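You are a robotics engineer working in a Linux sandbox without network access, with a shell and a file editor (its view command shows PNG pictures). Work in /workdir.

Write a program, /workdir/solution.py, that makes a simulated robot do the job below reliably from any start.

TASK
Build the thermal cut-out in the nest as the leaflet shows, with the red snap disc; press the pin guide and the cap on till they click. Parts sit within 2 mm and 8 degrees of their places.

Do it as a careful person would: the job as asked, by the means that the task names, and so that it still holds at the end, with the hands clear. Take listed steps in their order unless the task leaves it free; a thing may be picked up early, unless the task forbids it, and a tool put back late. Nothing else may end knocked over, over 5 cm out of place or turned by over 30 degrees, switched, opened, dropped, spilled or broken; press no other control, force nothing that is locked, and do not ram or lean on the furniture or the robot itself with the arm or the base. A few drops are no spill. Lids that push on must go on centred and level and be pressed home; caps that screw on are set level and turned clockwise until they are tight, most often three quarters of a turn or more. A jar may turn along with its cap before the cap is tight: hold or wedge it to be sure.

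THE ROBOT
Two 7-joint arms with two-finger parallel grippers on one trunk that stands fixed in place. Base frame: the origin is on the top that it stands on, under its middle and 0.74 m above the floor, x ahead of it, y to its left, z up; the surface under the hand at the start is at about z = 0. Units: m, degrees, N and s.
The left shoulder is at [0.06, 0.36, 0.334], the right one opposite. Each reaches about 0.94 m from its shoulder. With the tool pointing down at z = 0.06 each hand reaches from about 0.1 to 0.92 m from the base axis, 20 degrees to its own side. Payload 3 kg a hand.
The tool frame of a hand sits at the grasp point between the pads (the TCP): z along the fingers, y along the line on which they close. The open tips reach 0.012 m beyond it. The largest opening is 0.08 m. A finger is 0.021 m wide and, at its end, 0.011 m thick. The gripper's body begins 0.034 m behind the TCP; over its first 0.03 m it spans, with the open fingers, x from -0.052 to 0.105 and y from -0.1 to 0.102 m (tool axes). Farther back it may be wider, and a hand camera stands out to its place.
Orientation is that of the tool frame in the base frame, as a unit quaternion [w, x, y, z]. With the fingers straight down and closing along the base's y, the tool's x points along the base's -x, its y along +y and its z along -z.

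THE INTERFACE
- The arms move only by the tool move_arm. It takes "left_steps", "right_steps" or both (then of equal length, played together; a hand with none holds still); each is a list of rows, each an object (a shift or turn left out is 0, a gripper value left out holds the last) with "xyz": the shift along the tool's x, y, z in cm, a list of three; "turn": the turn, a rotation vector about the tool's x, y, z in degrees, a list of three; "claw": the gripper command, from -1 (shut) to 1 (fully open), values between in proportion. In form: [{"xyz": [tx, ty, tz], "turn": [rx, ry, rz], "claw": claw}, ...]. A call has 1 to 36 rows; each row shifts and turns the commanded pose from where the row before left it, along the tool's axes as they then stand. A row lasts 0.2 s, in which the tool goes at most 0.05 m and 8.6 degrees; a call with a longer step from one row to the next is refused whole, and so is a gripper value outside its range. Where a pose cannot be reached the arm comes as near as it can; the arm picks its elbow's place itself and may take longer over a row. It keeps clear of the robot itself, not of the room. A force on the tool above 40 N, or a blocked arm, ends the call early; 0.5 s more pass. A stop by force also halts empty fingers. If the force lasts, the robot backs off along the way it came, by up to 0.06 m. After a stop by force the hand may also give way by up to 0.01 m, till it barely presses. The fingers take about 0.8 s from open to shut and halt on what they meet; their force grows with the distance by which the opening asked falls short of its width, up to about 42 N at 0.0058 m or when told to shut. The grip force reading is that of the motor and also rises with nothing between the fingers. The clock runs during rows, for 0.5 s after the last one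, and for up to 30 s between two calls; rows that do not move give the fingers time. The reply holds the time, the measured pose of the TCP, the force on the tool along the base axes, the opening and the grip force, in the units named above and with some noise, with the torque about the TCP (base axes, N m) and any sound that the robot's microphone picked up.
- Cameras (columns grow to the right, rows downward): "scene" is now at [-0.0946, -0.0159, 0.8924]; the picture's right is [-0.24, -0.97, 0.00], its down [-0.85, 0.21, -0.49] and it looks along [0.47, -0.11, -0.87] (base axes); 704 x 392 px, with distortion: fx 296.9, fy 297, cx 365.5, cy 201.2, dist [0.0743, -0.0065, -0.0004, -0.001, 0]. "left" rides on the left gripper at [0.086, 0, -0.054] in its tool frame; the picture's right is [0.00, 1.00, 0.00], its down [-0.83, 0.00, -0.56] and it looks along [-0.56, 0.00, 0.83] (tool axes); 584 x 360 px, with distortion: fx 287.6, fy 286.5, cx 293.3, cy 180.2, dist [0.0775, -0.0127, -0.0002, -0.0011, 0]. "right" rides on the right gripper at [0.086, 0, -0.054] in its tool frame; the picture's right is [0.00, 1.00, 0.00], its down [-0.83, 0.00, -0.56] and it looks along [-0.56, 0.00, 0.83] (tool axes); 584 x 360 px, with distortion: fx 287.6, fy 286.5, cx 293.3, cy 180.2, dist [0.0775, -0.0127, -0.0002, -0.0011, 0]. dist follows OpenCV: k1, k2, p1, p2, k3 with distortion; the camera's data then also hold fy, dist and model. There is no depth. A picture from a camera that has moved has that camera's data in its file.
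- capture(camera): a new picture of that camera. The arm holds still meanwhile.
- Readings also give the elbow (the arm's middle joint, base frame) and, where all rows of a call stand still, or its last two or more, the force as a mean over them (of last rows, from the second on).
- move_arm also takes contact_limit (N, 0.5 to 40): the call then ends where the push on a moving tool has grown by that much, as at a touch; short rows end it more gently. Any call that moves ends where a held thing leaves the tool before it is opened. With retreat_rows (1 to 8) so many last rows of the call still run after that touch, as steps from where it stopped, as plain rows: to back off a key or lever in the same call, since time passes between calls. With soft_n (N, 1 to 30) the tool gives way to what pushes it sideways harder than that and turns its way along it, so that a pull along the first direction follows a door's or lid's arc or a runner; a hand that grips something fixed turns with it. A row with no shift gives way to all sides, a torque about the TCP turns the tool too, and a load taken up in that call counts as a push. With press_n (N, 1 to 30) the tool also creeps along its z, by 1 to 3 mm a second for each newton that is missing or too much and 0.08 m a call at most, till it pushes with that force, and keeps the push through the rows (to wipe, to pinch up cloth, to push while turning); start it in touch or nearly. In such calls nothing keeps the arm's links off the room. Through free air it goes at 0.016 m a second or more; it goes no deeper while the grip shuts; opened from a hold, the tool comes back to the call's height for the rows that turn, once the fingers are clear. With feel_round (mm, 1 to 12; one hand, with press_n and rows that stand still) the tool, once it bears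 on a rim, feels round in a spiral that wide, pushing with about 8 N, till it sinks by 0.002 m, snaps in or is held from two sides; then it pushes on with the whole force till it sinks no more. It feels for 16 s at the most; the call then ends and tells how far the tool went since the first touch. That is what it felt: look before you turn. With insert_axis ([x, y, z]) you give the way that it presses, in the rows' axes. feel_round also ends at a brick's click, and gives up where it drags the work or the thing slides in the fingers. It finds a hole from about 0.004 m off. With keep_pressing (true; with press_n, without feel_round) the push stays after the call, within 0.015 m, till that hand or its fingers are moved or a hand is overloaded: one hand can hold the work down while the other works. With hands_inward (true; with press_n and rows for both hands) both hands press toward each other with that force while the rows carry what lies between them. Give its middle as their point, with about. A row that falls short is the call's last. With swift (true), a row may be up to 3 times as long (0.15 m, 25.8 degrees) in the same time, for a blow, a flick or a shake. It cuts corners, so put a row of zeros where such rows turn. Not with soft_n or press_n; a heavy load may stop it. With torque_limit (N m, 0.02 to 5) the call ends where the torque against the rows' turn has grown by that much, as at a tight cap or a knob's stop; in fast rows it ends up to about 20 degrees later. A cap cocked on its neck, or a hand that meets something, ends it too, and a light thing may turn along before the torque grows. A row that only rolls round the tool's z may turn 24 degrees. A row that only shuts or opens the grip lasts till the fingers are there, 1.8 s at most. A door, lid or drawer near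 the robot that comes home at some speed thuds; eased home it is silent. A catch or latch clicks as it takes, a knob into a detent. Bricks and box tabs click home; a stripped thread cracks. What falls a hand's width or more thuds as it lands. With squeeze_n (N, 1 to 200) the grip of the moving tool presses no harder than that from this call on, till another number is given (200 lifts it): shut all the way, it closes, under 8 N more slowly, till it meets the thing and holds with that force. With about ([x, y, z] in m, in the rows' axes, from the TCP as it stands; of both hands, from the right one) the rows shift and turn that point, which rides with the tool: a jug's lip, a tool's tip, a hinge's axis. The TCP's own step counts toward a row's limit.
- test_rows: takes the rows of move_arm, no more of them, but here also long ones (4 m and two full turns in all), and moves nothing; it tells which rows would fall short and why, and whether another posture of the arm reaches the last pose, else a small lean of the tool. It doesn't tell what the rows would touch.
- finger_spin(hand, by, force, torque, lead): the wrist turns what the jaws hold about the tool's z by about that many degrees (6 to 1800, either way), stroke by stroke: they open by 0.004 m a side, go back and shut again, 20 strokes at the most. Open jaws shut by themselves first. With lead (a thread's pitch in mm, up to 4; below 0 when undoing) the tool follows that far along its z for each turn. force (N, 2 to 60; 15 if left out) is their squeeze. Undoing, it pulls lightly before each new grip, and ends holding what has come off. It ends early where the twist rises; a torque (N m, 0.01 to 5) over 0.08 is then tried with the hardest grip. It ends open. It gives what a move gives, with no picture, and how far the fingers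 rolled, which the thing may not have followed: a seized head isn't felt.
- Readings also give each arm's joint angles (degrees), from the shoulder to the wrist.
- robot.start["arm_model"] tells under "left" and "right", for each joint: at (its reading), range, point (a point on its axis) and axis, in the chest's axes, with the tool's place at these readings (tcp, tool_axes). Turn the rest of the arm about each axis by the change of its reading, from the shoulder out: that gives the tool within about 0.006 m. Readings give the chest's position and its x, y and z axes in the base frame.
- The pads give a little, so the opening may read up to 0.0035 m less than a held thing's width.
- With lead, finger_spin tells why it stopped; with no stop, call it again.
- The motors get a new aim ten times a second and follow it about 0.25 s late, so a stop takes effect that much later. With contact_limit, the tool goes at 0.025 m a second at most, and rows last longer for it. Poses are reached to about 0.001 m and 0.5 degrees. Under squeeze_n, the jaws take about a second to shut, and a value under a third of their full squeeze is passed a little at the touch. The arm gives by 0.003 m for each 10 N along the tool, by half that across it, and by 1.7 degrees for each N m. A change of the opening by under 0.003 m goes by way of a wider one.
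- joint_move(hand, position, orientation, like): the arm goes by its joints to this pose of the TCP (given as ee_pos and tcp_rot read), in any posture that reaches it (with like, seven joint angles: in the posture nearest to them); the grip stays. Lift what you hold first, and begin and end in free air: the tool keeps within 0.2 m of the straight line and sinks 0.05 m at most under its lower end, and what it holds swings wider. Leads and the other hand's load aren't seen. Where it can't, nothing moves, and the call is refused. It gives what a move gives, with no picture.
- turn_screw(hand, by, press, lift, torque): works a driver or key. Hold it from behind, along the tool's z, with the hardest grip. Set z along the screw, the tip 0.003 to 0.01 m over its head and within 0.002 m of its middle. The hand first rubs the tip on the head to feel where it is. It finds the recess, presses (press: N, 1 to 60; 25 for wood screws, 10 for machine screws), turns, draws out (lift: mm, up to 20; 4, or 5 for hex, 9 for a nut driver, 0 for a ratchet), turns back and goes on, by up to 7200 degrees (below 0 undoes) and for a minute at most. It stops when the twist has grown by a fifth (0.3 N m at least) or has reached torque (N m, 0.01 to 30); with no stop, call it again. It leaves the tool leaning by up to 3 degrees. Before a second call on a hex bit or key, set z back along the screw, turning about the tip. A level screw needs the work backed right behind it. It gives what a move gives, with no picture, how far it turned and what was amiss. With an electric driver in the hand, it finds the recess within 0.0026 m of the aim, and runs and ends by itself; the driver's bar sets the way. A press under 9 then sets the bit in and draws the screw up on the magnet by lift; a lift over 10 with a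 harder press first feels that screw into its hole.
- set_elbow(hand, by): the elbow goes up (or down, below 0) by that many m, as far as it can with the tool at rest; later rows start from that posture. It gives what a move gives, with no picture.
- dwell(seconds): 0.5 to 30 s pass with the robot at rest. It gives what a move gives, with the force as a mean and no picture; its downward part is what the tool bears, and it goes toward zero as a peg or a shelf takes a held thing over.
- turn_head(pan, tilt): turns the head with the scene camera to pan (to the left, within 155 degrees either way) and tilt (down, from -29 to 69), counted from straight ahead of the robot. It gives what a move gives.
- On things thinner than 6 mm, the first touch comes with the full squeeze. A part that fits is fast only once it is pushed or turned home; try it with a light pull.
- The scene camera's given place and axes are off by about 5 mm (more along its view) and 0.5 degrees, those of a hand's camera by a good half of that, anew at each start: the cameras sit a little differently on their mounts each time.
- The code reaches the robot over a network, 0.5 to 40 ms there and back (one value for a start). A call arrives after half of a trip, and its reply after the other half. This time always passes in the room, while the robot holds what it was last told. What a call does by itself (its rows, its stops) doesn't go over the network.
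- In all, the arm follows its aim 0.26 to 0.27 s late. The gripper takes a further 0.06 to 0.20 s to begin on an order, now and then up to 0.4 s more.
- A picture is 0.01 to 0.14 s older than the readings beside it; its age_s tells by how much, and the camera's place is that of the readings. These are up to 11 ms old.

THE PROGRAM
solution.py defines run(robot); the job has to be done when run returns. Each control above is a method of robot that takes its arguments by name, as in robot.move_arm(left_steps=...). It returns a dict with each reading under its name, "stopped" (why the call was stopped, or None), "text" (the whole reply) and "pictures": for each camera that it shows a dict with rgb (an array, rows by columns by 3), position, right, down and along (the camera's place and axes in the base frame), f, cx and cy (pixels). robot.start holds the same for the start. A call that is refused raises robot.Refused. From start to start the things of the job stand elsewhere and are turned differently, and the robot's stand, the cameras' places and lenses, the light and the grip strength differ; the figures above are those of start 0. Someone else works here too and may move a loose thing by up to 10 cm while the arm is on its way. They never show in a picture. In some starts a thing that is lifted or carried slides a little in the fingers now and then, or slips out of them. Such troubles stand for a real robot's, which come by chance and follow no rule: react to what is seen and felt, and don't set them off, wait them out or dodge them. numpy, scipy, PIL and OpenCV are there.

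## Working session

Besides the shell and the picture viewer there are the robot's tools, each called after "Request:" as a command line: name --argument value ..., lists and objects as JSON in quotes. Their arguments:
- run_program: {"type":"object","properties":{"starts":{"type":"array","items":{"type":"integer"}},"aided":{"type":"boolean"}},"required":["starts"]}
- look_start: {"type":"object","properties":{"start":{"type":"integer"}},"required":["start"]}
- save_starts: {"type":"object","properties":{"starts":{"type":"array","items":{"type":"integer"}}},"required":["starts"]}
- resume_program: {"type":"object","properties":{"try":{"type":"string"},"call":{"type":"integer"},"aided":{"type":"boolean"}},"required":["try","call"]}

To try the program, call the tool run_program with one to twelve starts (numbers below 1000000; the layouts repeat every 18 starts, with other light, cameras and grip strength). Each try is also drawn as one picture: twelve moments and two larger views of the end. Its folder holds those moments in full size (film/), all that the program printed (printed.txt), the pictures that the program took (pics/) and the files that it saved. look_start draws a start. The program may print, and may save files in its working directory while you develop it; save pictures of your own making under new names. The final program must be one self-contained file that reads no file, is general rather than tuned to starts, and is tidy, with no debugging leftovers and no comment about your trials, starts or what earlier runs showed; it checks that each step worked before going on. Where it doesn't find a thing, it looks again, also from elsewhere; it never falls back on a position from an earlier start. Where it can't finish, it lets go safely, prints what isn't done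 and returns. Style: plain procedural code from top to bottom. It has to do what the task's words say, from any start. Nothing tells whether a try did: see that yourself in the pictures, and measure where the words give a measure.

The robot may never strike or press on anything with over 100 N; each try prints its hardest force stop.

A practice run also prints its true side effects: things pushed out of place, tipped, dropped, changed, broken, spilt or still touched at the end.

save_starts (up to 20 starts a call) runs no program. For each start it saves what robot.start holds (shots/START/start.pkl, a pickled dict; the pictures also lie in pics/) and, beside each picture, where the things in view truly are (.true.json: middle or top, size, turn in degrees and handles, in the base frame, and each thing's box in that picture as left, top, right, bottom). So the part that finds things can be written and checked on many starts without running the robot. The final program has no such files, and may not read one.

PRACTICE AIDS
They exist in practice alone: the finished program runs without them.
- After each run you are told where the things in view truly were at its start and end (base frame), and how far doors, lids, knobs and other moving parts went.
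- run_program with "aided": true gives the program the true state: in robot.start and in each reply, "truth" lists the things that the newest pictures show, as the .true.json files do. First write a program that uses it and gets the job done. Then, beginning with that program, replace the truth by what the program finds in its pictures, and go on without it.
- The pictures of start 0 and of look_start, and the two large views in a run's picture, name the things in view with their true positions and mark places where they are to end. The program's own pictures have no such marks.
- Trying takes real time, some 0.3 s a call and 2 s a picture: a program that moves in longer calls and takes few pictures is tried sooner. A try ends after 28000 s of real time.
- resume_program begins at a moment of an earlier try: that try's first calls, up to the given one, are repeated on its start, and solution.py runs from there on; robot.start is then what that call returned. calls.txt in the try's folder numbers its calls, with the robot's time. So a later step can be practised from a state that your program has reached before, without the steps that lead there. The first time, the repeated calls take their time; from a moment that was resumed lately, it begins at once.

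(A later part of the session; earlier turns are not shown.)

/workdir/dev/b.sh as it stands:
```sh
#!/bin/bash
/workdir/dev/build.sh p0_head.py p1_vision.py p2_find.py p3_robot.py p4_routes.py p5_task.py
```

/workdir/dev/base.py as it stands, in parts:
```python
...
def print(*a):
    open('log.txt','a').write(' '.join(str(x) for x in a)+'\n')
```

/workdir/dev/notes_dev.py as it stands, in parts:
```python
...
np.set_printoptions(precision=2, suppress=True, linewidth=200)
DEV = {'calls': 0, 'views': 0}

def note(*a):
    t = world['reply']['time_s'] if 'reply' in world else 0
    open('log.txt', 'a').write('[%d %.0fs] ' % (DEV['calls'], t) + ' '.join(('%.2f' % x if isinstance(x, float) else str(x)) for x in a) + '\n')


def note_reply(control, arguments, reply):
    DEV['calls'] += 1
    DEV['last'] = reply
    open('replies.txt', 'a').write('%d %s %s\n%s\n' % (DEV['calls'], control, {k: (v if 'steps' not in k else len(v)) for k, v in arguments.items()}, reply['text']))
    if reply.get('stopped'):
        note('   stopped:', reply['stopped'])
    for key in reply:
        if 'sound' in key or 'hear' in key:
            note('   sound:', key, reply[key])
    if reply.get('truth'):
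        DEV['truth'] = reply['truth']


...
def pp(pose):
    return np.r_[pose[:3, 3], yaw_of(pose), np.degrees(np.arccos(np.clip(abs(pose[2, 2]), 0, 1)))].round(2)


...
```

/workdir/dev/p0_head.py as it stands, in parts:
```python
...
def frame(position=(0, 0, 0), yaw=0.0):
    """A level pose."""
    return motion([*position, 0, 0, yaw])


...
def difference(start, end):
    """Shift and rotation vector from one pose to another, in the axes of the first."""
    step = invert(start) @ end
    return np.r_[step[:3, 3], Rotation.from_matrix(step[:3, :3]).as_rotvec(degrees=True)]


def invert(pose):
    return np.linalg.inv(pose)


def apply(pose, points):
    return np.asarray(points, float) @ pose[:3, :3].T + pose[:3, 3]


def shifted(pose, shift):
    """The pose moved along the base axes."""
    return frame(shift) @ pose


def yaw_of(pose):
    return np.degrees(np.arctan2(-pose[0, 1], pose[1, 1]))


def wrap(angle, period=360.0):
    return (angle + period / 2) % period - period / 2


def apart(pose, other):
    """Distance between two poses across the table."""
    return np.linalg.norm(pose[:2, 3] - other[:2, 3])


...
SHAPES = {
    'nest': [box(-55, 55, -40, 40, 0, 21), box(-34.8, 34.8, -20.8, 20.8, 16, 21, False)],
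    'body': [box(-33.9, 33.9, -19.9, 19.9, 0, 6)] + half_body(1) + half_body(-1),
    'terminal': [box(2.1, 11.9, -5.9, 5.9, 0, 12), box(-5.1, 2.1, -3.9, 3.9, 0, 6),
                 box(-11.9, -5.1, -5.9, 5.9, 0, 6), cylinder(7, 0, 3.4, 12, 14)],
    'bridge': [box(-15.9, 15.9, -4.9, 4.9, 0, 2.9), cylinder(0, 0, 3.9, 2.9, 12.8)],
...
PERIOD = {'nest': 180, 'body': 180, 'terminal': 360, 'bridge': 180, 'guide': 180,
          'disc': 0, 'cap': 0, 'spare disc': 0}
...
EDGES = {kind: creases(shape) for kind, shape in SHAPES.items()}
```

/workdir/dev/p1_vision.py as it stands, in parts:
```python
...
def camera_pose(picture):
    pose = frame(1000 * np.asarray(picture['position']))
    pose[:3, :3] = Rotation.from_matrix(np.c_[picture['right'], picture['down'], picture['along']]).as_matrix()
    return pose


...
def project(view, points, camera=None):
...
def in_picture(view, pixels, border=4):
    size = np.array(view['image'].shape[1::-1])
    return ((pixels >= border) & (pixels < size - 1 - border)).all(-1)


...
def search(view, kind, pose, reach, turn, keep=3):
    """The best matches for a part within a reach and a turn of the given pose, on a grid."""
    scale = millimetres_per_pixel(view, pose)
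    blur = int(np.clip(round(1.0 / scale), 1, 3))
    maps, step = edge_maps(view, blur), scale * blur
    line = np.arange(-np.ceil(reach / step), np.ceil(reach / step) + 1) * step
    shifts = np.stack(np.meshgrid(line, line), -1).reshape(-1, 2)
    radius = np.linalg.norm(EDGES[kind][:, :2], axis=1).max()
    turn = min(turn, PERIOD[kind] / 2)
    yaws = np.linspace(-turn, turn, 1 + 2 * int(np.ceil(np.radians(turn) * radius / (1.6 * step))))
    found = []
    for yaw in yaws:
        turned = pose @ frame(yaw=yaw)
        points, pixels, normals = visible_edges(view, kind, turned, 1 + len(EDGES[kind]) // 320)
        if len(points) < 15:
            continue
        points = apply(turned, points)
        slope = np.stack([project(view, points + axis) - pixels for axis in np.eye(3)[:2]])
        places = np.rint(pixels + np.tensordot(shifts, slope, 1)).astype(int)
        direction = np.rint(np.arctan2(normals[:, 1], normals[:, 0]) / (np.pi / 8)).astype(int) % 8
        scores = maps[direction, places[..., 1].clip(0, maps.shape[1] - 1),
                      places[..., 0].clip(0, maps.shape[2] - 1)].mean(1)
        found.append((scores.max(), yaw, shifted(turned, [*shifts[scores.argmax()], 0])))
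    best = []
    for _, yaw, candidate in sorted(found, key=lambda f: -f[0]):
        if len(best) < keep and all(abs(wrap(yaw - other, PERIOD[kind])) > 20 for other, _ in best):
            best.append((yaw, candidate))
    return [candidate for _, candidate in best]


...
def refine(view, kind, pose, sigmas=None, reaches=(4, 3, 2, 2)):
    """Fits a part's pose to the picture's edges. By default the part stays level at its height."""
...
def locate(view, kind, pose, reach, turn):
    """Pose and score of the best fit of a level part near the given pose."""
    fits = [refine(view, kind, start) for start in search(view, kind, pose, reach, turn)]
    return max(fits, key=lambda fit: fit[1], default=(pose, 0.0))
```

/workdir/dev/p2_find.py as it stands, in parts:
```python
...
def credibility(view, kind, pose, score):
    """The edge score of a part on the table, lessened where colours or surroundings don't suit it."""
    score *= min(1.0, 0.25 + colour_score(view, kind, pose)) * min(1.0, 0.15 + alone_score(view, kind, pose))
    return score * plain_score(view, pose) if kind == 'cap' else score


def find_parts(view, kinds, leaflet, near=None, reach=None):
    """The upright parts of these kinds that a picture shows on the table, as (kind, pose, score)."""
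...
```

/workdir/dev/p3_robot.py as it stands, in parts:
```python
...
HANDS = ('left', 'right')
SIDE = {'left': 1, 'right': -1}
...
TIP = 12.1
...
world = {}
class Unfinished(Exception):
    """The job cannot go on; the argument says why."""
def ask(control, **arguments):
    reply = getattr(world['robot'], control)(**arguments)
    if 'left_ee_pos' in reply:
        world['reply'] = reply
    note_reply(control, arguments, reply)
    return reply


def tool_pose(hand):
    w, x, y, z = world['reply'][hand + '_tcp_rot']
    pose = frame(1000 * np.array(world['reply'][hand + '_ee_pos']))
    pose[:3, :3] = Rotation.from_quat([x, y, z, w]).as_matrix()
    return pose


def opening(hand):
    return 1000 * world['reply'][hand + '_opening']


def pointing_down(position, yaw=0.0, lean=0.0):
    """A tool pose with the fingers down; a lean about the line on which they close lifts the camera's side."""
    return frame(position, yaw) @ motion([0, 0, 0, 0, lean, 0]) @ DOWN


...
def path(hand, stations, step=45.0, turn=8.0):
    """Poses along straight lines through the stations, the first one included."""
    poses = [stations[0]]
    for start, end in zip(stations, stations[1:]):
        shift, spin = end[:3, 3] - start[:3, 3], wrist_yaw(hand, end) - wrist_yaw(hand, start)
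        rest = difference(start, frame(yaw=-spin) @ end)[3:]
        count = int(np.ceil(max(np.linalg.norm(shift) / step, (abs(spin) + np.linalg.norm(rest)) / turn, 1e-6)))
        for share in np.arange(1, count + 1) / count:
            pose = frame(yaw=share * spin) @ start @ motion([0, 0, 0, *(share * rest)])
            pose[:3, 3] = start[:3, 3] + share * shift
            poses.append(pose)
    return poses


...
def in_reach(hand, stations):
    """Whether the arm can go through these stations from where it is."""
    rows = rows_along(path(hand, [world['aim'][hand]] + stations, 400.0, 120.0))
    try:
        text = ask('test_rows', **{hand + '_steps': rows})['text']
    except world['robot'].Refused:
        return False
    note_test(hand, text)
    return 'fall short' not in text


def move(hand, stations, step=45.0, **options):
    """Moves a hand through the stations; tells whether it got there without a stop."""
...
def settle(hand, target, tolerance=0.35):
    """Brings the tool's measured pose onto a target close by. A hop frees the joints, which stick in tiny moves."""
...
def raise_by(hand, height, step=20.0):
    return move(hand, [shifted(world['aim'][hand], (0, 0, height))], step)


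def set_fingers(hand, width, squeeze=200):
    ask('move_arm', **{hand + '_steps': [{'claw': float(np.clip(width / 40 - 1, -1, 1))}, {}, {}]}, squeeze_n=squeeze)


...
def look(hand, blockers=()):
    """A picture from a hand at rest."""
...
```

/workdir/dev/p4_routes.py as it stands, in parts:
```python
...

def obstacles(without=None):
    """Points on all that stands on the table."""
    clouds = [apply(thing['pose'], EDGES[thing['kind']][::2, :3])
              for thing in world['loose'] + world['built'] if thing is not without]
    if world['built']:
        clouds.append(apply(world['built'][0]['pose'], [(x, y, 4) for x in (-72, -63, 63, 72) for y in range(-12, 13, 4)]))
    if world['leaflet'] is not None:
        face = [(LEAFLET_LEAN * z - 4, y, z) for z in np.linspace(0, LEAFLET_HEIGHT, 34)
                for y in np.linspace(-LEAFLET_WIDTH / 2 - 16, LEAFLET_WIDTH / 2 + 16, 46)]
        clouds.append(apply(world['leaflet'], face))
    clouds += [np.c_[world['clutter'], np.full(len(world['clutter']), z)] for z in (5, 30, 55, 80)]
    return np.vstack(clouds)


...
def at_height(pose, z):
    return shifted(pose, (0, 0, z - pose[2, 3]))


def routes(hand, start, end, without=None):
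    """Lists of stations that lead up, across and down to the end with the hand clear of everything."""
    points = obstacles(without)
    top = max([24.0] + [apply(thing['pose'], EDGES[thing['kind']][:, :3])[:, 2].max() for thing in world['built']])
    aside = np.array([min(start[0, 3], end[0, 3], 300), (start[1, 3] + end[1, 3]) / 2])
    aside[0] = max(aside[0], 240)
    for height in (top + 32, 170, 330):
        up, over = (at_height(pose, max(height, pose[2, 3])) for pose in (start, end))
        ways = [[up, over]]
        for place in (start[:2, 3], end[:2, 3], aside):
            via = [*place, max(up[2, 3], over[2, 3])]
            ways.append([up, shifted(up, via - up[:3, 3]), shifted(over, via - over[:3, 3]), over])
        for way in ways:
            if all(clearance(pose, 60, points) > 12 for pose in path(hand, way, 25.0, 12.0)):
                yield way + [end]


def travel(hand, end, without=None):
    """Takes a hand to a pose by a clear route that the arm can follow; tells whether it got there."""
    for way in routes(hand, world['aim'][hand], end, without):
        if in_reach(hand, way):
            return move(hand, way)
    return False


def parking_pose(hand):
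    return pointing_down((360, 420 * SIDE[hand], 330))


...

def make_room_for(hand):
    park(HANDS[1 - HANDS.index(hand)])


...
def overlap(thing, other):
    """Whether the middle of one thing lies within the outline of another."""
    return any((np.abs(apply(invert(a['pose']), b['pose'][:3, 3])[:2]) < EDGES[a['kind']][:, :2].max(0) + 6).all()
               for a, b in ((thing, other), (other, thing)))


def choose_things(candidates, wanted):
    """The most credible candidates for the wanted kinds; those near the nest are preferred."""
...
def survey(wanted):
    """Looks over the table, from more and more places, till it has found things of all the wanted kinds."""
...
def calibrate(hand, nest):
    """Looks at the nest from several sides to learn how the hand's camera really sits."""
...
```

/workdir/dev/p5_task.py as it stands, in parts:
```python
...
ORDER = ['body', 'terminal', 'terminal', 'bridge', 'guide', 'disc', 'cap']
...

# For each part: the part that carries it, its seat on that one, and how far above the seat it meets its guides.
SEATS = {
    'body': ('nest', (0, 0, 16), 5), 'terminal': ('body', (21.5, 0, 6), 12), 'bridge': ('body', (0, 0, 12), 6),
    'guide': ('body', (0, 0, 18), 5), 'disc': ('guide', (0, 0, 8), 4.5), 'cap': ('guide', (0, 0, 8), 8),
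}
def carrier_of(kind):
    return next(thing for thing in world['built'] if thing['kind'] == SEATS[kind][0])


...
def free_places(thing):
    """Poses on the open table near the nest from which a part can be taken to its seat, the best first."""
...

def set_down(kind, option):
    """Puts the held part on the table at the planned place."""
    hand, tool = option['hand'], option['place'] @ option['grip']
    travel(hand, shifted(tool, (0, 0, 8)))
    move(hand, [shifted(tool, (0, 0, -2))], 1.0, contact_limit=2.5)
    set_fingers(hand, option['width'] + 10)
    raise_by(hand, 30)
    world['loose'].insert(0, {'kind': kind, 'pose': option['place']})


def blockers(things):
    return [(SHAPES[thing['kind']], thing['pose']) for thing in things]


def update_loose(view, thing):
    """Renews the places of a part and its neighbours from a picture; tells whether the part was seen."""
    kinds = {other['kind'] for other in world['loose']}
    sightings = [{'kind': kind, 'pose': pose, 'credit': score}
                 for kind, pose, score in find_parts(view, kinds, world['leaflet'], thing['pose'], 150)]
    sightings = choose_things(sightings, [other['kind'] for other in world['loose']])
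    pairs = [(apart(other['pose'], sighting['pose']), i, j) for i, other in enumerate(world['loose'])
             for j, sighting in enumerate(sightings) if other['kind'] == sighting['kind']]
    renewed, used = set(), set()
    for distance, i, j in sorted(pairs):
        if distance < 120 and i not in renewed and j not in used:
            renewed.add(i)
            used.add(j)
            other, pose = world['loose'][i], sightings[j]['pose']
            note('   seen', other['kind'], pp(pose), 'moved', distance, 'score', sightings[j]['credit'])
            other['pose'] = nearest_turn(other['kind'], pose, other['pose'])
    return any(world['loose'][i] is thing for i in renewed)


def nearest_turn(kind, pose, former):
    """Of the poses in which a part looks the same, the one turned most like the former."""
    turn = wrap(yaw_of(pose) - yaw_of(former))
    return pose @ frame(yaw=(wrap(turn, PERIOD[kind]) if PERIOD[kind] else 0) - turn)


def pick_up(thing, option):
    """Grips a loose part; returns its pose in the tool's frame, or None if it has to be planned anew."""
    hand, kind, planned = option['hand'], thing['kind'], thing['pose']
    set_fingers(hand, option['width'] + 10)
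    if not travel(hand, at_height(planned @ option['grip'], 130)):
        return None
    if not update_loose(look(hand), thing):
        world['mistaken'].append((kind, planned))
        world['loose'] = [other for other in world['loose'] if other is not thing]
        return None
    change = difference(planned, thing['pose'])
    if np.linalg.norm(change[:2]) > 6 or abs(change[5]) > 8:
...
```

```bash
cd /workdir; python3 - <<'E'
s=open('dev/p5_task.py').read()
a=s.index("def set_down(")
head=s[:a]
head=head.replace("""# For each part: the part that carries it, its seat on that one, and how far above the seat it meets its guides.""","""SNAPS_ON = ('guide', 'cap')

# For each part: the part that carries it, its seat on that one, and how far above the seat it meets its guides.""").replace("'cap': ('guide', (0, 0, 8), 8)","'cap': ('guide', (0, 0, 8), 8.5)")
tail='''def blockers(things):
    return [(SHAPES[thing['kind']], thing['pose']) for thing in things]


def without(things, thing):
    return [other for other in things if other is not thing]


def nearest_turn(kind, pose, former):
    """Of the poses in which a part looks the same, the one turned most like the former."""
    turn = wrap(yaw_of(pose) - yaw_of(former))
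    return pose @ frame(yaw=(wrap(turn, PERIOD[kind]) if PERIOD[kind] else 0) - turn)


def update_loose(view, thing):
    """Renews the places of a part and its neighbours from a picture; tells whether the part was seen."""
    missing = []
    for other in world['loose']:
        if other is thing or apart(other['pose'], thing['pose']) < 120 and in_picture(view, project(view, other['pose'][:3, 3]), 30):
            pose, score = locate(view, other['kind'], other['pose'], 6, 180 if other['kind'] == 'terminal' else 10)
            note('   seen', other['kind'], pp(pose), 'moved', apart(pose, other['pose']), 'score', score, credibility(view, other['kind'], pose, score))
            if credibility(view, other['kind'], pose, score) > 0.4:
                other['pose'] = pose
            else:
                missing.append(other)
    for other in list(missing):
        kind = other['kind']
        sightings = [{'kind': kind, 'pose': pose, 'credit': score}
                     for _, pose, score in find_parts(view, [kind], world['leaflet'], other['pose'], 130)]
        sightings = [sighting for sighting in sightings if sighting['credit'] > 0.4
                     and not any(overlap(sighting, known) for known in without(world['loose'], other))]
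        for sighting in choose_things(sightings, [kind]):
            note('   found again', kind, pp(sighting['pose']), sighting['credit'])
            other['pose'] = nearest_turn(kind, sighting['pose'], other['pose'])
            missing = without(missing, other)
    return all(other is not thing for other in missing)


def look_for(hand, thing, yaw):
    """Looks at a loose part from above, and from higher up if it is not there; tells whether it was seen."""
    for z, lean in ((130, 0), (290, 20)):
        if travel(hand, pointing_down((*thing['pose'][:2, 3], z), yaw, lean)) and update_loose(look(hand), thing):
            return True
    world['mistaken'].append((thing['kind'], thing['pose']))
    world['loose'] = without(world['loose'], thing)
    return False


def pick_up(thing, option):
    """Grips a loose part; returns its pose in the tool's frame, or None if it has to be planned anew."""
    hand, kind, grip, planned = option['hand'], thing['kind'], option['grip'], thing['pose']
    set_fingers(hand, option['width'] + 10)
    if not look_for(hand, thing, yaw_of(planned @ grip)):
        return None
    change = difference(planned, thing['pose'])
    if np.linalg.norm(change[:2]) > 6 or abs(change[5]) > 8:
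        return None
    height = EDGES[kind][:, 2].max() + 7 + TIP - grip[2, 3]
    if not (travel(hand, shifted(thing['pose'] @ grip, (0, 0, height + 20)), thing)
            and move(hand, [shifted(thing['pose'] @ grip, (0, 0, height))], 5.0, contact_limit=4)):
        return None
    pose, score = locate(look(hand, blockers(world['built'])), kind, thing['pose'], 3, 5)
    note('hover', kind, pp(pose), difference(thing['pose'], pose), score)
    if score < 0.35:
        return None
    thing['pose'] = pose
    settle(hand, shifted(pose @ grip, (0, 0, height)), 0.6)
    if move(hand, [shifted(world['aim'][hand], (0, 0, -height))], 3.0, contact_limit=3):
        settle(hand, pose @ grip, 0.45)
        set_fingers(hand, 0)
        view = look(hand, blockers(world['built']))
        pose, score = locate(view, kind, pose, 1.5, 3)
        held = invert(view['tool']) @ pose
        note('gripped', kind, 'opening', opening(hand), 'in hand', difference(invert(grip), held), score)
        if opening(hand) > 4 if option.get('askew') else -4 < opening(hand) - option['width'] < 2 and score > 0.3:
            world['loose'] = without(world['loose'], thing)
            world['holding'] = {'kind': kind, 'hand': hand, 'grip': grip, 'width': opening(hand) + 2}
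            return held
        set_fingers(hand, option['width'] + 10)
    raise_by(hand, height + 10)
    return None


# ---------------------------------------------------------------- putting a part down or in

def still_held():
    holding = world['holding']
    if holding and opening(holding['hand']) < holding['width'] - 5.5:
        note('LOST', holding['kind'], opening(holding['hand']), pp(tool_pose(holding['hand'])))
        world['holding'] = None
    return world['holding'] is not None


def release(rise=30):
    holding, world['holding'] = world['holding'], None
    set_fingers(holding['hand'], holding['width'] + 5)
    raise_by(holding['hand'], rise, 10.0)


def set_down(places):
    """Puts the held part on the table at the first of these places that the hand can get to."""
    kind, hand, grip = (world['holding'][key] for key in ('kind', 'hand', 'grip'))
    for place in places:
        if travel(hand, shifted(place @ grip, (0, 0, 12))) and still_held():
            move(hand, [shifted(place @ grip, (0, 0, -3))], 1.0, contact_limit=2.5)
            note('set down', kind, difference(place @ grip, tool_pose(hand)))
            release()
            world['loose'].insert(0, {'kind': kind, 'pose': place})
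        if not still_held():
            return
    raise Unfinished(f'there is no place to put the {kind} down')


def put_back():
    """Sets the held part down on the open table, so that it can be gripped anew."""
    holding = world['holding']
    pose = tool_pose(holding['hand']) @ invert(holding['grip'])
    set_down(free_places({'kind': holding['kind'], 'pose': frame((*pose[:2, 3], 0), yaw_of(pose))}))


def lower_into(hand, nominal, depth, enough):
    """Lowers the tool to within a small height of its nominal pose at the seat; tells whether it got there.
    Where the part lands on a rim, it is lifted and tried at the next likeliest spot."""
    line = np.linspace(-2.4, 2.4, 25)
    offsets = np.stack(np.meshgrid(line, line, indexing='ij'), -1)
    chance = (1 + np.square(offsets / (0.9, 0.65)).sum(-1)) ** -3.0
    for _ in range(12):
        offset = offsets.reshape(-1, 2)[cv2.GaussianBlur(chance, (0, 0), 2).argmax()]
        settle(hand, shifted(nominal @ frame((*offset, 0)), (0, 0, depth + 2.5)))
        height = depth + 2.5
        for limit in (3, 5, 5, 5):
            move(hand, [at_height(world['aim'][hand], nominal[2, 3] - 2)], 1.0, contact_limit=limit)
            miss = difference(nominal, tool_pose(hand))
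            sunk, height = height + miss[2], -miss[2]
            note('lowered', offset, miss, world['reply'][hand + '_wrist_force'])
            if not still_held():
                return False
            if height < enough:
                return True
            if sunk < 0.3 or height > depth - 0.5:
                break
        chance *= 1 - 0.9 * np.exp(-(np.square(offsets - miss[:2]).sum(-1) / 0.6 ** 2) ** 2)
        move(hand, [at_height(world['aim'][hand], nominal[2, 3] + depth + 2.5)], 4.0)
    return False


def press_home(hand, nominal):
    """Presses the held part down till it has clicked and sits on its seat; tells whether it does."""
    for force in (12, 17):
        ask('move_arm', **{hand + '_steps': [{}] * 8}, press_n=force)
        world['aim'][hand] = tool_pose(hand)
        height = tool_pose(hand)[2, 3] - nominal[2, 3]
        note('pressed', force, difference(nominal, tool_pose(hand)), world['reply'][hand + '_wrist_force'], world['clicked'])
        if world['clicked'] and height < 1.2:
            move(hand, [shifted(world['aim'][hand], (0, 0, 0.2 * force))], 1.0)
            return True
    return False


def put_in(option, held):
    """Takes the held part to its seat and leaves it there; tells whether it sits as it should."""
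    hand, kind = option['hand'], world['holding']['kind']
    carrier, depth = carrier_of(kind), SEATS[kind][2]
    nominal = carrier['pose'] @ option['seat'] @ invert(held)
    if not (travel(hand, shifted(nominal, (0, 0, depth + 12))) and still_held()
            and move(hand, [shifted(nominal, (0, 0, depth + 5))], 3.0, contact_limit=3) and still_held()):
        return False
    view = look(hand, blockers(world['built']))
    pose, score = locate(view, kind, view['tool'] @ held, 2, 3)
    slid = difference(view['tool'] @ held, pose)
    note('held', kind, 'opening', opening(hand), slid, score)
    note_truth(kind, view['tool'] @ held)
    if np.linalg.norm(slid[:2]) > 1.2 or score < 0.35:
        return False
    held = invert(view['tool']) @ pose
    view['blockers'] = blockers(without(world['built'], carrier)) + [(SHAPES[kind], pose)]
    pose, score = refine(view, carrier['kind'], carrier['pose'], (0.5, 0.5, 0, 0, 0, 0.5))
    note('carrier', difference(carrier['pose'], pose), score)
    seat = pose @ option['seat']
    world['clicked'] = False
    if not lower_into(hand, seat @ invert(held), depth, {'guide': 3.0, 'cap': 5.2}.get(kind, 1.5)):
        return False
    if kind in SNAPS_ON and not press_home(hand, seat @ invert(held)):
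        return False
    release()
    set_fingers(hand, 80)
    pose, score = locate(look(hand, blockers(world['built'])), kind, seat, 2, 4)
    miss = difference(seat, pose)
    note('placed', kind, pp(pose), miss, score)
    if np.linalg.norm(miss[:2]) > 2.2 or abs(miss[5]) > 8 or score < 0.35:
        raise Unfinished(f'the {kind} does not sit as it should')
    world['built'].append({'kind': kind, 'pose': pose})
    return True


# ---------------------------------------------------------------- the job

def still_to_do():
    return ORDER[max(len(world['built']) - 1, 0):]


def fit_part(kind):
    """Gets one part from the table into its seat."""
    for _ in range(14):
        for hand in HANDS:
            if twisted(hand):
                park(hand)
        things = [thing for thing in world['loose'] if thing['kind'] == kind]
        plans = ((thing, planner(thing)) for planner in (plan_grip, plan_move_aside) for thing in things)
        thing, option = next(((thing, option) for thing, option in plans if option), (None, None))
        if option is None:
            note('no plan', kind, len(things))
            world['loose'] = survey(still_to_do() + ['spare disc'])
            DEV['surveys'] = DEV.get('surveys', 0) + 1
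            if DEV['surveys'] > 3: break
            continue
        held = pick_up(thing, option)
        if held is None:
            continue
        if 'place' in option:
            set_down([option['place']])
        elif put_in(option, held):
            return
        elif still_held():
            put_back()
        else:
            note_lost(option['hand'])
    raise Unfinished(f'the {kind} could not be found and fitted')


def run(robot):
    world.update(robot=robot, reply=robot.start, table={}, loose=[], built=[], mistaken=[], holding=None,
                 leaflet=None, clutter=np.zeros((0, 2)))
    world['aim'] = {hand: tool_pose(hand) for hand in HANDS}
    world['mount'] = {hand: invert(tool_pose(hand)) @ camera_pose(robot.start['pictures'][hand]) for hand in HANDS}
    try:
        for hand in HANDS:
            move(hand, [at_height(world['aim'][hand], max(330, world['aim'][hand][2, 3]))])
        world['built'] = survey(['nest'])
        if not world['built']:
            raise Unfinished('the nest was not found')
        for hand in HANDS:
            calibrate(hand, world['built'][0])
        for kind in ORDER:
            fit_part(kind)
        print('The cut-out is built.')
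    except Unfinished as trouble:
        note('UNFINISHED', trouble)
        print(f'Not done: {trouble}. Still to be fitted: {", ".join(still_to_do())}.')
    for hand in HANDS:
        park(hand)
    note('end')
'''
open('dev/p5_task.py','w').write(head+tail)
s=open('dev/p3_robot.py').read()
s=s.replace("""        world['reply'] = reply
""","""        world['reply'] = reply
    if any(sound in str(reply.get('heard')) for sound in ('snap', 'click')):
        world['clicked'] = True
""")
s=s.replace("""    poses = [stations[0]]
""","""    poses = stations[:1]
""").replace("""        count = int(np.ceil(max(np.linalg.norm(shift) / step, (abs(spin) + np.linalg.norm(rest)) / turn, 1e-6)))
""","""        count = int(np.ceil(max(np.linalg.norm(shift) / step, (abs(spin) + np.linalg.norm(rest)) / turn) - 1e-6))
""").replace("""    try:
        text = ask('test_rows', **{hand + '_steps': rows})['text']""","""    try:
        text = ask('test_rows', **{hand + '_steps': rows or [{}]})['text']""")
open('dev/p3_robot.py','w').write(s)
s=open('dev/p4_routes.py').read()
a=s.index("def parking_pose"); b=s.index("def make_room_for")
s=s[:a]+'''def twisted(hand):
    """Whether the arm has wandered far from its upright posture."""
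    joints = world['reply'][hand + '_joint angles']
    return abs(joints[2]) > 60 or abs(joints[0]) > 115


def park(hand):
    """Takes a hand up and out of the way, and sets its arm upright."""
    place = pointing_down((360, 420 * SIDE[hand], 360))
    if apart(world['aim'][hand], place) > 5 and not travel(hand, place):
        raise_by(hand, max(place[2, 3] - world['aim'][hand][2, 3], 0))
    if twisted(hand) or apart(world['aim'][hand], place) > 5:
        note('joint move', hand, world['reply'][hand + '_joint angles'])
        try:
            ask('joint_move', hand=hand, position=(place[:3, 3] / 1000).tolist(), orientation=[0, 0, 1, 0],
                like=[-8, -45, 0, 157, 0, 68, -8])
        except world['robot'].Refused as refusal:
            print(f'The {hand} arm could not be parked: {refusal}')
        world['aim'][hand] = tool_pose(hand)
        note('   now', world['reply'][hand + '_joint angles'])


'''+s[b:]
s=s.replace("def obstacles(without=None):","def obstacles(left_out=None):").replace("is not without]","is not left_out]").replace("end, without=None","end, left_out=None").replace("obstacles(without)","obstacles(left_out)").replace("end, without)","end, left_out)")
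open('dev/p4_routes.py','w').write(s)
s=open('dev/notes_dev.py').read()
s=s.replace("'[%d %.0fs] ' % (DEV['calls'], t)","'[%d %.0fs %.0fw] ' % (DEV['calls'], t, time.time() - DEV['t0'])").replace("'views': 0}","'views': 0, 't0': time.time()}")
s=s.replace("    if reply.get('stopped'):","    if reply.get('stopped') and 'as much as was asked' not in reply['stopped']:")
s+='''

NAMES = {'ceramic body': 'body', 'terminal block': 'terminal', 'contact bridge': 'bridge', 'red snap disc': 'disc', 'blue snap disc': 'spare disc', 'pin guide': 'guide', 'sensing cap': 'cap'}


def note_truth(kind, pose):
    c = apply(pose, [(0, 0, {'body': 11.5, 'terminal': 7.25, 'bridge': 7, 'guide': 6.25, 'disc': 4, 'cap': 6}[kind])])[0]
    ts = [t for t in DEV.get('truth', []) if NAMES.get(t['name']) == kind]
    if ts:
        t = min(ts, key=lambda t: np.linalg.norm(np.array(t['centre']) * 1000 - c))
        note('   truth', kind, pose[:3, :3].T @ (np.array(t['centre']) * 1000 - c), 'tilt', t.get('tilt'), 'yaw', wrap(t['yaw'] - yaw_of(pose), PERIOD[kind] or 1))


def note_lost(hand):
    raise_by(hand, 80)
    look(hand)
    note('   truth', [(t['name'], t['centre'], t.get('tilt'), t['yaw']) for t in DEV.get('truth', []) if t['name'] in NAMES])
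'''
open('dev/notes_dev.py','w').write(s)
s=open('dev/p1_vision.py').read()
s=s.replace("""    for _, yaw, candidate in sorted(found, key=lambda f: -f[0]):
        if len(best) < keep and all(""","""    for score, yaw, candidate in sorted(found, key=lambda f: -f[0]):
        if len(best) < keep and score > 0.7 * max(f[0] for f in found) and all(""")
open('dev/p1_vision.py','w').write(s)
E
cat > dev/sum.py <<'E'
import sys,glob,re
for d in sorted(glob.glob(f'/workdir/runs/{sys.argv[1]}*')):
    try: L=open(d+'/log.txt').read().split('\n')
    except: continue
    print('==',d.split('/')[-1],[l for l in L if l][-1][:60],'| lowers',sum('lowered' in l for l in L),'placed',sum('placed' in l for l in L))
    for l in L:
        show=any(k in l for k in ('LOST','UNFIN','stopped','aside','found again','set down','joint move','truth [')) or ('no plan' in l and 'body 0' not in l) or ('sound' in l and 'snap' not in l)
        m=re.search(r'held (\w+) opening \S+ \[(.*?)\] (\S+)',l)
        if m:
            v=[float(x) for x in m[2].split()]
            show=max(abs(v[0]),abs(v[1]))>.9 or float(m[3])<.42
        m=re.search(r'(hover|gripped|placed|calibrated) .* (\S+)$',l)
        if m: show=float(m[2])<.42
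        if show: print('  ',l[:int(sys.argv[2]) if len(sys.argv)>2 else 170])
E
dev/b.sh
```

```text
(no output)
```

Request:
run_program --starts '[1,2,3,4,5,8]' --aided true

```text
start 1: the program ran to its end; ended at 447 s after 667 calls; force stops 0; side effects: co terminal1 is still touched; picture: runs/014_start1/film.png
truly, at the start (base frame, m): ceramic body middle [0.163, 0.058, 0.012], turned 32.0 degrees; terminal block middle [0.19, -0.29, 0.007], turned 15.0 degrees; terminal block middle [0.354, -0.091, 0.007], turned 28.0 degrees; contact bridge middle [0.035, -0.132, 0.007], turned 171.0 degrees; red snap disc middle [0.262, 0.148, 0.004], turned -115.0 degrees; pin guide middle [0.352, 0.097, 0.006], turned 46.0 degrees; sensing cap middle [0.268, -0.107, 0.006], turned -77.0 degrees; leaflet middle [0.549, 0.001, 0.133], turned -94.0 degrees; thumb nut middle [0.39, 0.41, 0.008], turned 90.0 degrees; brass spacer middle [0.39, 0.48, 0.006], turned -90.0 degrees; blue snap disc middle [0.37, -0.03, 0.004], turned 90.0 degrees; thumb nut middle [0.33, 0.41, 0.008], turned 90.0 degrees; ceramic stand-off middle [0.39, 0.545, 0.01], turned -90.0 degrees; brass spacer middle [0.33, 0.48, 0.006], turned -90.0 degrees; cartridge heater middle [0.258, 0.408, 0.03], turned -90.0 degrees; dial thermometer middle [0.258, 0.47, 0.041], turned -90.0 degrees
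truly, at the end (base frame, m): ceramic body middle [0.25, 0.01, 0.028], turned 90.0 degrees; terminal block middle [0.159, -0.092, 0.054], turned -138.0 degrees; red snap disc middle [0.262, 0.148, 0.004], turned -115.0 degrees; pin guide middle [0.352, 0.097, 0.006], turned 46.0 degrees; sensing cap middle [0.268, -0.107, 0.006], turned -77.0 degrees; blue snap disc middle [0.37, -0.03, 0.004], turned 90.0 degrees; dial thermometer middle [0.258, 0.47, 0.041], turned -90.0 degrees; cartridge heater middle [0.258, 0.408, 0.03], turned -90.0 degrees; thumb nut middle [0.33, 0.41, 0.008], turned 90.0 degrees; thumb nut middle [0.39, 0.41, 0.008], turned 90.0 degrees; cartridge heater middle [0.258, 0.532, 0.03], turned -90.0 degrees; brass spacer middle [0.33, 0.48, 0.006], turned -90.0 degrees; brass spacer middle [0.39, 0.48, 0.006], turned -90.0 degrees; sample switch middle [0.202, 0.404, 0.022], turned -90.0 degrees; ceramic stand-off middle [0.33, 0.545, 0.01], turned -90.0 degrees; ceramic stand-off middle [0.39, 0.545, 0.01], turned -90.0 degrees
Not done: there is no place to put the terminal down. Still to be fitted: terminal, terminal, bridge, guide, disc, cap.
The right arm could not be parked: it found no way there; nothing moved

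start 2: the program ran to its end; ended at 503 s after 436 calls; force stops 0; side effects: none; picture: runs/014_start2/film.png
truly, at the start (base frame, m): ceramic body middle [0.164, 0.045, 0.012], turned 0.0 degrees; terminal block middle [0.348, -0.129, 0.007], turned 21.0 degrees; terminal block middle [0.419, -0.055, 0.007], turned -55.0 degrees; contact bridge middle [0.455, -0.112, 0.007], turned -20.0 degrees; red snap disc middle [0.346, 0.174, 0.004], turned 21.0 degrees; pin guide middle [0.178, 0.127, 0.006], turned -85.0 degrees; sensing cap middle [0.415, -0.167, 0.006], turned -8.0 degrees; leaflet middle [0.62, 0.094, 0.133], turned -91.0 degrees; thumb nut middle [0.44, 0.46, 0.008], turned 90.0 degrees; blue snap disc middle [0.42, 0.02, 0.004], turned 90.0 degrees; thumb nut middle [0.38, 0.46, 0.008], turned 90.0 degrees; brass spacer middle [0.44, 0.53, 0.006], turned -90.0 degrees
truly, at the end (base frame, m): ceramic body middle [0.3, 0.06, 0.028], turned 90.0 degrees; terminal block middle [0.3, 0.082, 0.029], turned 90.0 degrees; terminal block middle [0.3, 0.039, 0.029], turned -90.0 degrees; red snap disc middle [0.3, 0.06, 0.046], turned 22.0 degrees; pin guide middle [0.3, 0.06, 0.04], turned -90.0 degrees; sensing cap middle [0.3, 0.06, 0.048], turned 53.0 degrees; dial thermometer middle [0.308, 0.52, 0.041], turned -90.0 degrees; cartridge heater middle [0.308, 0.458, 0.03], turned -90.0 degrees; thumb nut middle [0.38, 0.46, 0.008], turned 90.0 degrees; sample switch middle [0.252, 0.454, 0.022], turned -90.0 degrees; thumb nut middle [0.44, 0.46, 0.008], turned 90.0 degrees; sample switch middle [0.252, 0.498, 0.022], turned -90.0 degrees; cartridge heater middle [0.308, 0.582, 0.03], turned -90.0 degrees; brass spacer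 middle [0.38, 0.53, 0.006], turned -90.0 degrees; sample switch middle [0.252, 0.542, 0.022], turned -90.0 degrees; brass spacer middle [0.44, 0.53, 0.006], turned -90.0 degrees
The cut-out is built.

start 3: the program ran to its end; ended at 455 s after 386 calls; force stops 0; side effects: none; picture: runs/014_start3/film.png
truly, at the start (base frame, m): ceramic body middle [0.273, 0.215, 0.012], turned 73.0 degrees; terminal block middle [0.259, -0.253, 0.007], turned 21.0 degrees; terminal block middle [0.356, -0.186, 0.007], turned -3.0 degrees; contact bridge middle [0.139, 0.024, 0.007], turned 7.0 degrees; red snap disc middle [0.204, 0.058, 0.004], turned -144.0 degrees; pin guide middle [0.241, -0.028, 0.006], turned 133.0 degrees; sensing cap middle [0.376, -0.073, 0.006], turned 37.0 degrees; leaflet middle [0.589, 0.025, 0.133], turned -91.0 degrees; thumb nut middle [0.44, 0.46, 0.008], turned 90.0 degrees; thumb nut middle [0.38, 0.46, 0.008], turned 90.0 degrees; cartridge heater middle [0.308, 0.458, 0.03], turned -90.0 degrees; blue snap disc middle [0.42, 0.02, 0.004], turned 90.0 degrees; dial thermometer middle [0.308, 0.52, 0.041], turned -90.0 degrees; brass spacer middle [0.44, 0.53, 0.006], turned -90.0 degrees; sample switch middle [0.252, 0.454, 0.022], turned -90.0 degrees; brass spacer middle [0.38, 0.53, 0.006], turned -90.0 degrees
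truly, at the end (base frame, m): ceramic body middle [0.301, 0.06, 0.028], turned 90.0 degrees; terminal block middle [0.3, 0.039, 0.029], turned -90.0 degrees; terminal block middle [0.301, 0.082, 0.029], turned 90.0 degrees; red snap disc middle [0.301, 0.06, 0.046], turned 126.0 degrees; pin guide middle [0.301, 0.06, 0.04], turned -90.0 degrees; sensing cap middle [0.301, 0.06, 0.048], turned 67.0 degrees; thumb nut middle [0.38, 0.46, 0.008], turned 90.0 degrees; thumb nut middle [0.44, 0.46, 0.008], turned 90.0 degrees
The cut-out is built.

start 4: the program ran to its end; ended at 889 s after 848 calls; force stops 0; side effects: none; picture: runs/014_start4/film.png
truly, at the start (base frame, m): ceramic body middle [0.182, 0.261, 0.012], turned -23.0 degrees; terminal block middle [0.43, 0.05, 0.007], turned 126.0 degrees; terminal block middle [0.231, -0.231, 0.007], turned -28.0 degrees; contact bridge middle [0.164, -0.192, 0.007], turned 74.0 degrees; red snap disc middle [0.227, -0.17, 0.004], turned -132.0 degrees; pin guide middle [0.155, -0.078, 0.006], turned 148.0 degrees; sensing cap middle [0.366, -0.122, 0.006], turned -152.0 degrees; leaflet middle [0.572, -0.008, 0.133], turned -93.0 degrees; blue snap disc middle [0.37, -0.03, 0.004], turned 90.0 degrees
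truly, at the end (base frame, m): ceramic body middle [0.25, 0.011, 0.028], turned 90.0 degrees; terminal block middle [0.25, -0.011, 0.029], turned -90.0 degrees; terminal block middle [0.25, 0.033, 0.029], turned 90.0 degrees; contact bridge middle [0.25, 0.011, 0.035], turned 90.0 degrees; red snap disc middle [0.227, -0.17, 0.004], turned -132.0 degrees; pin guide middle [0.358, 0.413, 0.022], turned -10.0 degrees; sensing cap middle [0.366, -0.122, 0.006], turned -152.0 degrees; dial thermometer middle [0.258, 0.47, 0.041], turned -90.0 degrees; cartridge heater middle [0.258, 0.408, 0.03], turned -90.0 degrees; thumb nut middle [0.39, 0.41, 0.008], turned 91.0 degrees; thumb nut middle [0.329, 0.412, 0.008], turned 90.0 degrees; brass spacer middle [0.39, 0.48, 0.006], turned -90.0 degrees; brass spacer middle [0.33, 0.48, 0.006], turned -90.0 degrees; cartridge heater middle [0.258, 0.532, 0.03], turned -90.0 degrees; ceramic stand-off middle [0.39, 0.545, 0.01], turned -90.0 degrees; ceramic stand-off middle [0.33, 0.545, 0.01], turned -90.0 degrees
Not done: the guide could not be found and fitted. Still to be fitted: guide, disc, cap.

start 5: the program ran to its end; ended at 676 s after 585 calls; force stops 0; side effects: none; picture: runs/014_start5/film.png
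truly, at the start (base frame, m): ceramic body middle [0.284, 0.243, 0.012], turned 154.0 degrees; terminal block middle [0.317, -0.06, 0.007], turned 34.0 degrees; terminal block middle [0.383, -0.166, 0.007], turned 153.0 degrees; contact bridge middle [0.267, 0.125, 0.007], turned -108.0 degrees; red snap disc middle [0.181, 0.059, 0.004], turned -180.0 degrees; pin guide middle [0.104, -0.055, 0.006], turned 17.0 degrees; sensing cap middle [0.268, -0.131, 0.006], turned -44.0 degrees; leaflet middle [0.555, 0.083, 0.133], turned -88.0 degrees; thumb nut middle [0.39, 0.41, 0.008], turned 90.0 degrees; brass spacer middle [0.39, 0.48, 0.006], turned -90.0 degrees; thumb nut middle [0.33, 0.41, 0.008], turned 90.0 degrees; blue snap disc middle [0.37, -0.03, 0.004], turned 90.0 degrees; ceramic stand-off middle [0.39, 0.545, 0.01], turned -90.0 degrees; brass spacer middle [0.33, 0.48, 0.006], turned -90.0 degrees; dial thermometer middle [0.258, 0.47, 0.041], turned -90.0 degrees
truly, at the end (base frame, m): ceramic body middle [0.25, 0.01, 0.028], turned 90.0 degrees; terminal block middle [0.25, 0.032, 0.029], turned 90.0 degrees; terminal block middle [0.25, -0.011, 0.029], turned -90.0 degrees; red snap disc middle [0.25, 0.011, 0.046], turned 90.0 degrees; pin guide middle [0.25, 0.01, 0.04], turned -90.0 degrees; sensing cap middle [0.25, 0.01, 0.048], turned -15.0 degrees; dial thermometer middle [0.258, 0.47, 0.041], turned -90.0 degrees; cartridge heater middle [0.258, 0.408, 0.03], turned -90.0 degrees; thumb nut middle [0.39, 0.41, 0.008], turned 90.0 degrees; thumb nut middle [0.33, 0.41, 0.008], turned 90.0 degrees; brass spacer middle [0.39, 0.48, 0.006], turned -90.0 degrees; brass spacer middle [0.33, 0.48, 0.006], turned -90.0 degrees; cartridge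 heater middle [0.258, 0.532, 0.03], turned -90.0 degrees; ceramic stand-off middle [0.39, 0.545, 0.01], turned -90.0 degrees; ceramic stand-off middle [0.33, 0.545, 0.01], turned -90.0 degrees; finger guard middle [0.39, 0.72, 0.036], turned -90.0 degrees
The cut-out is built.

start 8: the program ran to its end; ended at 747 s after 2327 calls; force stops 0; side effects: none; picture: runs/014_start8/film.png
truly, at the start (base frame, m): ceramic body middle [0.067, 0.121, 0.012], turned -4.0 degrees; terminal block middle [0.069, -0.244, 0.007], turned -82.0 degrees; terminal block middle [0.318, -0.263, 0.007], turned 98.0 degrees; contact bridge middle [0.269, -0.083, 0.007], turned -173.0 degrees; red snap disc middle [0.346, 0.045, 0.004], turned 153.0 degrees; pin guide middle [0.096, -0.099, 0.006], turned 28.0 degrees; sensing cap middle [0.176, 0.121, 0.006], turned 13.0 degrees; leaflet middle [0.502, 0.009, 0.133], turned -88.0 degrees; thumb nut middle [0.34, 0.41, 0.008], turned 90.0 degrees; thumb nut middle [0.28, 0.41, 0.008], turned 90.0 degrees; brass spacer middle [0.34, 0.48, 0.006], turned -90.0 degrees; blue snap disc middle [0.32, -0.03, 0.004], turned 90.0 degrees
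truly, at the end (base frame, m): ceramic body middle [0.2, 0.01, 0.028], turned -90.0 degrees; terminal block middle [0.069, -0.244, 0.007], turned -82.0 degrees; terminal block middle [0.2, 0.032, 0.029], turned 89.0 degrees; contact bridge middle [0.269, -0.083, 0.007], turned -173.0 degrees; red snap disc middle [0.346, 0.045, 0.004], turned 153.0 degrees; pin guide middle [0.096, -0.099, 0.006], turned 28.0 degrees; sensing cap middle [0.176, 0.121, 0.006], turned 13.0 degrees; dial thermometer middle [0.208, 0.47, 0.041], turned -90.0 degrees; thumb nut middle [0.34, 0.41, 0.008], turned 90.0 degrees; thumb nut middle [0.28, 0.41, 0.008], turned 90.0 degrees; brass spacer middle [0.34, 0.48, 0.006], turned -90.0 degrees; cartridge heater middle [0.208, 0.408, 0.03], turned -90.0 degrees; brass spacer middle [0.28, 0.48, 0.006], turned -90.0 degrees; ceramic stand-off middle [0.34, 0.545, 0.01], turned -90.0 degrees; ceramic stand-off middle [0.28, 0.545, 0.01], turned -90.0 degrees; sample switch middle [0.152, 0.404, 0.022], turned -90.0 degrees
Not done: the terminal could not be found and fitted. Still to be fitted: terminal, bridge, guide, disc, cap.
```

```bash
cd /workdir; python3 dev/sum.py 014
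```

```text
== 014_start1 [666 447s 877w] end | lowers 14 placed 1
   [114 152s 270w] held body opening 39.30 [-0.67  0.06  0.    0.    0.    0.06] 0.29
   [117 158s 279w] set down body [ 0.68 -0.34 -3.9   0.11  0.04 -0.08]
   [143 179s 312w] held body opening 39.40 [ 2.79  0.06  0.01  0.   -0.    0.83] 0.26
   [146 184s 321w] set down body [ 0.08 -0.06 -4.5  -0.15 -0.07  0.15]
   [161 189s 332w] joint move left [129.0, 5.8, -42.4, 173.8, 68.7, 4.2, -21.7]
   [201 236s 395w] joint move right [115.3, 64.3, -139.3, 152.5, 36.4, 85.8, -47.2]
   [300 241s 532w] plan aside terminal right [353.71 -90.08  13.6   28.37   0.  ] to [ 180.   -130.      0.     78.37    0.  ] cost 1.82 False
   [326 280s 567w] set down terminal [-0.84  0.89  0.1   0.18  0.14  0.06]
   [356 311s 604w] held terminal opening 11.00 [ 0.15  0.89 -0.    0.   -0.   -6.15] 0.38
   [489 397s 740w] set down terminal [-0.47 -1.02 -1.   -0.34 -0.05 -0.07]
   [518 425s 771w] gripped terminal opening 11.00 in hand [-0.51  0.06 -0.53  0.1  -0.13 -1.61] 0.39
   [523 431s 779w] held terminal opening 11.00 [-1.81  0.91  0.01  0.    0.   -5.5 ] 0.37
   [653 438s 868w] UNFINISHED there is no place to put the terminal down
   [666 447s 876w] joint move right [138.7, 4.3, -54.4, 173.7, 43.1, 5.1, -0.6]
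== 014_start2 [436 503s 671w] end | lowers 9 placed 7
   [63 83s 112w] joint move right [126.6, 56.4, -146.0, 153.2, 28.5, 79.8, -38.7]
   [104 154s 241w] joint move left [-117.2, 83.4, 131.9, 149.8, -49.3, 103.4, 40.1]
   [171 226s 343w] held terminal opening 11.00 [-0.14 -0.31  0.   -0.   -0.    4.2 ] 0.26
   [174 230s 348w] set down terminal [-0.01 -0.09 -7.9  -0.16 -0.    0.  ]
   [218 276s 406w] plan aside terminal right [419.47 -55.25  13.6   34.65   0.  ] to [ 320.   -119.89    0.   -105.35    0.  ] cost 1.72 False
   [237 299s 433w] set down terminal [-0.17  0.14 -0.6   0.    0.   -0.18]
== 014_start3 [386 455s 644w] end | lowers 13 placed 7
   [64 87s 124w] joint move right [125.3, 57.4, -145.4, 153.1, 29.3, 80.6, -39.6]
   [97 138s 228w] hover body [268.96 218.12   0.    79.64   0.  ] [2.16 4.95 0.   0.   0.   7.11] 0.01
   [104 142s 237w]    found again body [356.53 227.19   0.    75.68   0.  ] 0.68
   [311 374s 542w] joint move right [-138.8, 64.3, 138.9, 153.3, -36.3, 84.9, 24.5]
== 014_start4 [848 889s 1477w] end | lowers 5 placed 4
   [303 138s 506w] plan aside body right [181.84 260.82  15.78 156.69  15.  ] to [220.   150.29   0.    76.69   0.  ] cost 3.85 False
   [331 189s 548w] set down body [-0.17 -0.61 -0.5  -0.21  0.15  0.39]
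   [393 260s 637w] held terminal opening 10.70 [-1.83  0.87 -0.    0.   -0.   -6.52] 0.35
   [396 265s 643w] set down terminal [-0.79 -0.37  0.1  -0.08 -0.08  0.  ]
   [421 287s 669w] held terminal opening 10.60 [-2.49  0.81 -0.   -0.   -0.   -4.24] 0.37
   [424 293s 676w] set down terminal [ 0.01 -0.21 -0.5   0.    0.    0.  ]
   [469 336s 730w] plan aside terminal left [430.72  48.76  15.78 -10.18  15.  ] to [320.   130.29   0.    24.82   0.  ] cost 6.09 True
   [486 355s 752w] gripped terminal opening 11.10 in hand [ 3.14  0.33 -0.41  0.   -0.33  0.26] 0.22
   [489 362s 761w] set down terminal [-0.74  0.89 -2.41 -0.09 -0.01 -0.46]
   [597 489s 907w] LOST guide 34.80 [249.9   11.3   66.3  -90.4    0.65]
   [600 491s 911w]    truth [('ceramic body', [0.25, 0.011, 0.028], 0, 90.0), ('terminal block', [0.25, -0.011, 0.029], 0, -90.0), ('terminal block', [0.25, 0.033, 0.029], 0
   [600 491s 911w] no plan guide 0
   [637 538s 1000w]    stopped: stopped in row 10 (left hand): the held thing left the tool; the commanded pose is now the measured one
   [637 538s 1000w]    sound: heard thud
   [638 538s 1001w] joint move left [3.2, -48.2, -10.2, 155.4, -7.6, 73.0, -4.2]
   [684 626s 1116w] no plan guide 0
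   [766 756s 1290w] no plan guide 0
   [846 864s 1462w] UNFINISHED the guide could not be found and fitted
== 014_start5 [585 676s 923w] end | lowers 41 placed 7
   [102 143s 237w]    stopped: stopped in row 7 (right hand): the held thing left the tool; the commanded pose is now the measured one
   [102 143s 237w] LOST body 0.00 [269.2  133.5   55.2  123.54   0.23]
   [105 146s 241w]    truth [('ceramic body', [0.287, 0.237, 0.012], 0, 150.0), ('terminal block', [0.317, -0.06, 0.007], 0, 34.0), ('terminal block', [0.383, -0.166, 0.007]
   [222 287s 431w] held terminal opening 11.10 [-0.62 -0.11  0.    0.    0.   -0.63] 0.40
   [351 439s 614w] set down bridge [ 0.44  0.21  1.3  -0.    0.32  0.  ]
   [380 462s 640w]    stopped: stopped in row 7 (left hand): the held thing left the tool; the commanded pose is now the measured one
   [380 462s 640w] LOST bridge 0.00 [263.4   33.5   68.1  -90.97   0.26]
   [383 464s 642w]    truth [('ceramic body', [0.25, 0.01, 0.028], 0, 90.0), ('terminal block', [0.25, 0.031, 0.029], 0, 90.0), ('terminal block', [0.25, -0.012, 0.029], 0, 
   [385 468s 645w] no plan bridge 0
   [546 624s 861w] joint move left [-138.8, 62.9, 139.3, 152.2, -35.4, 85.0, 23.2]
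== 014_start8 [2327 747s 3528w] end | lowers 12 placed 2
   [133 180s 279w] joint move right [-130.7, 70.9, 136.0, 151.8, -41.3, 91.4, 30.0]
   [825 202s 1289w] no plan terminal 1
   [1659 455s 2542w] no plan terminal 1
   [2305 592s 3475w] no plan terminal 1
   [2325 725s 3513w] UNFINISHED the terminal could not be found and fitted
```

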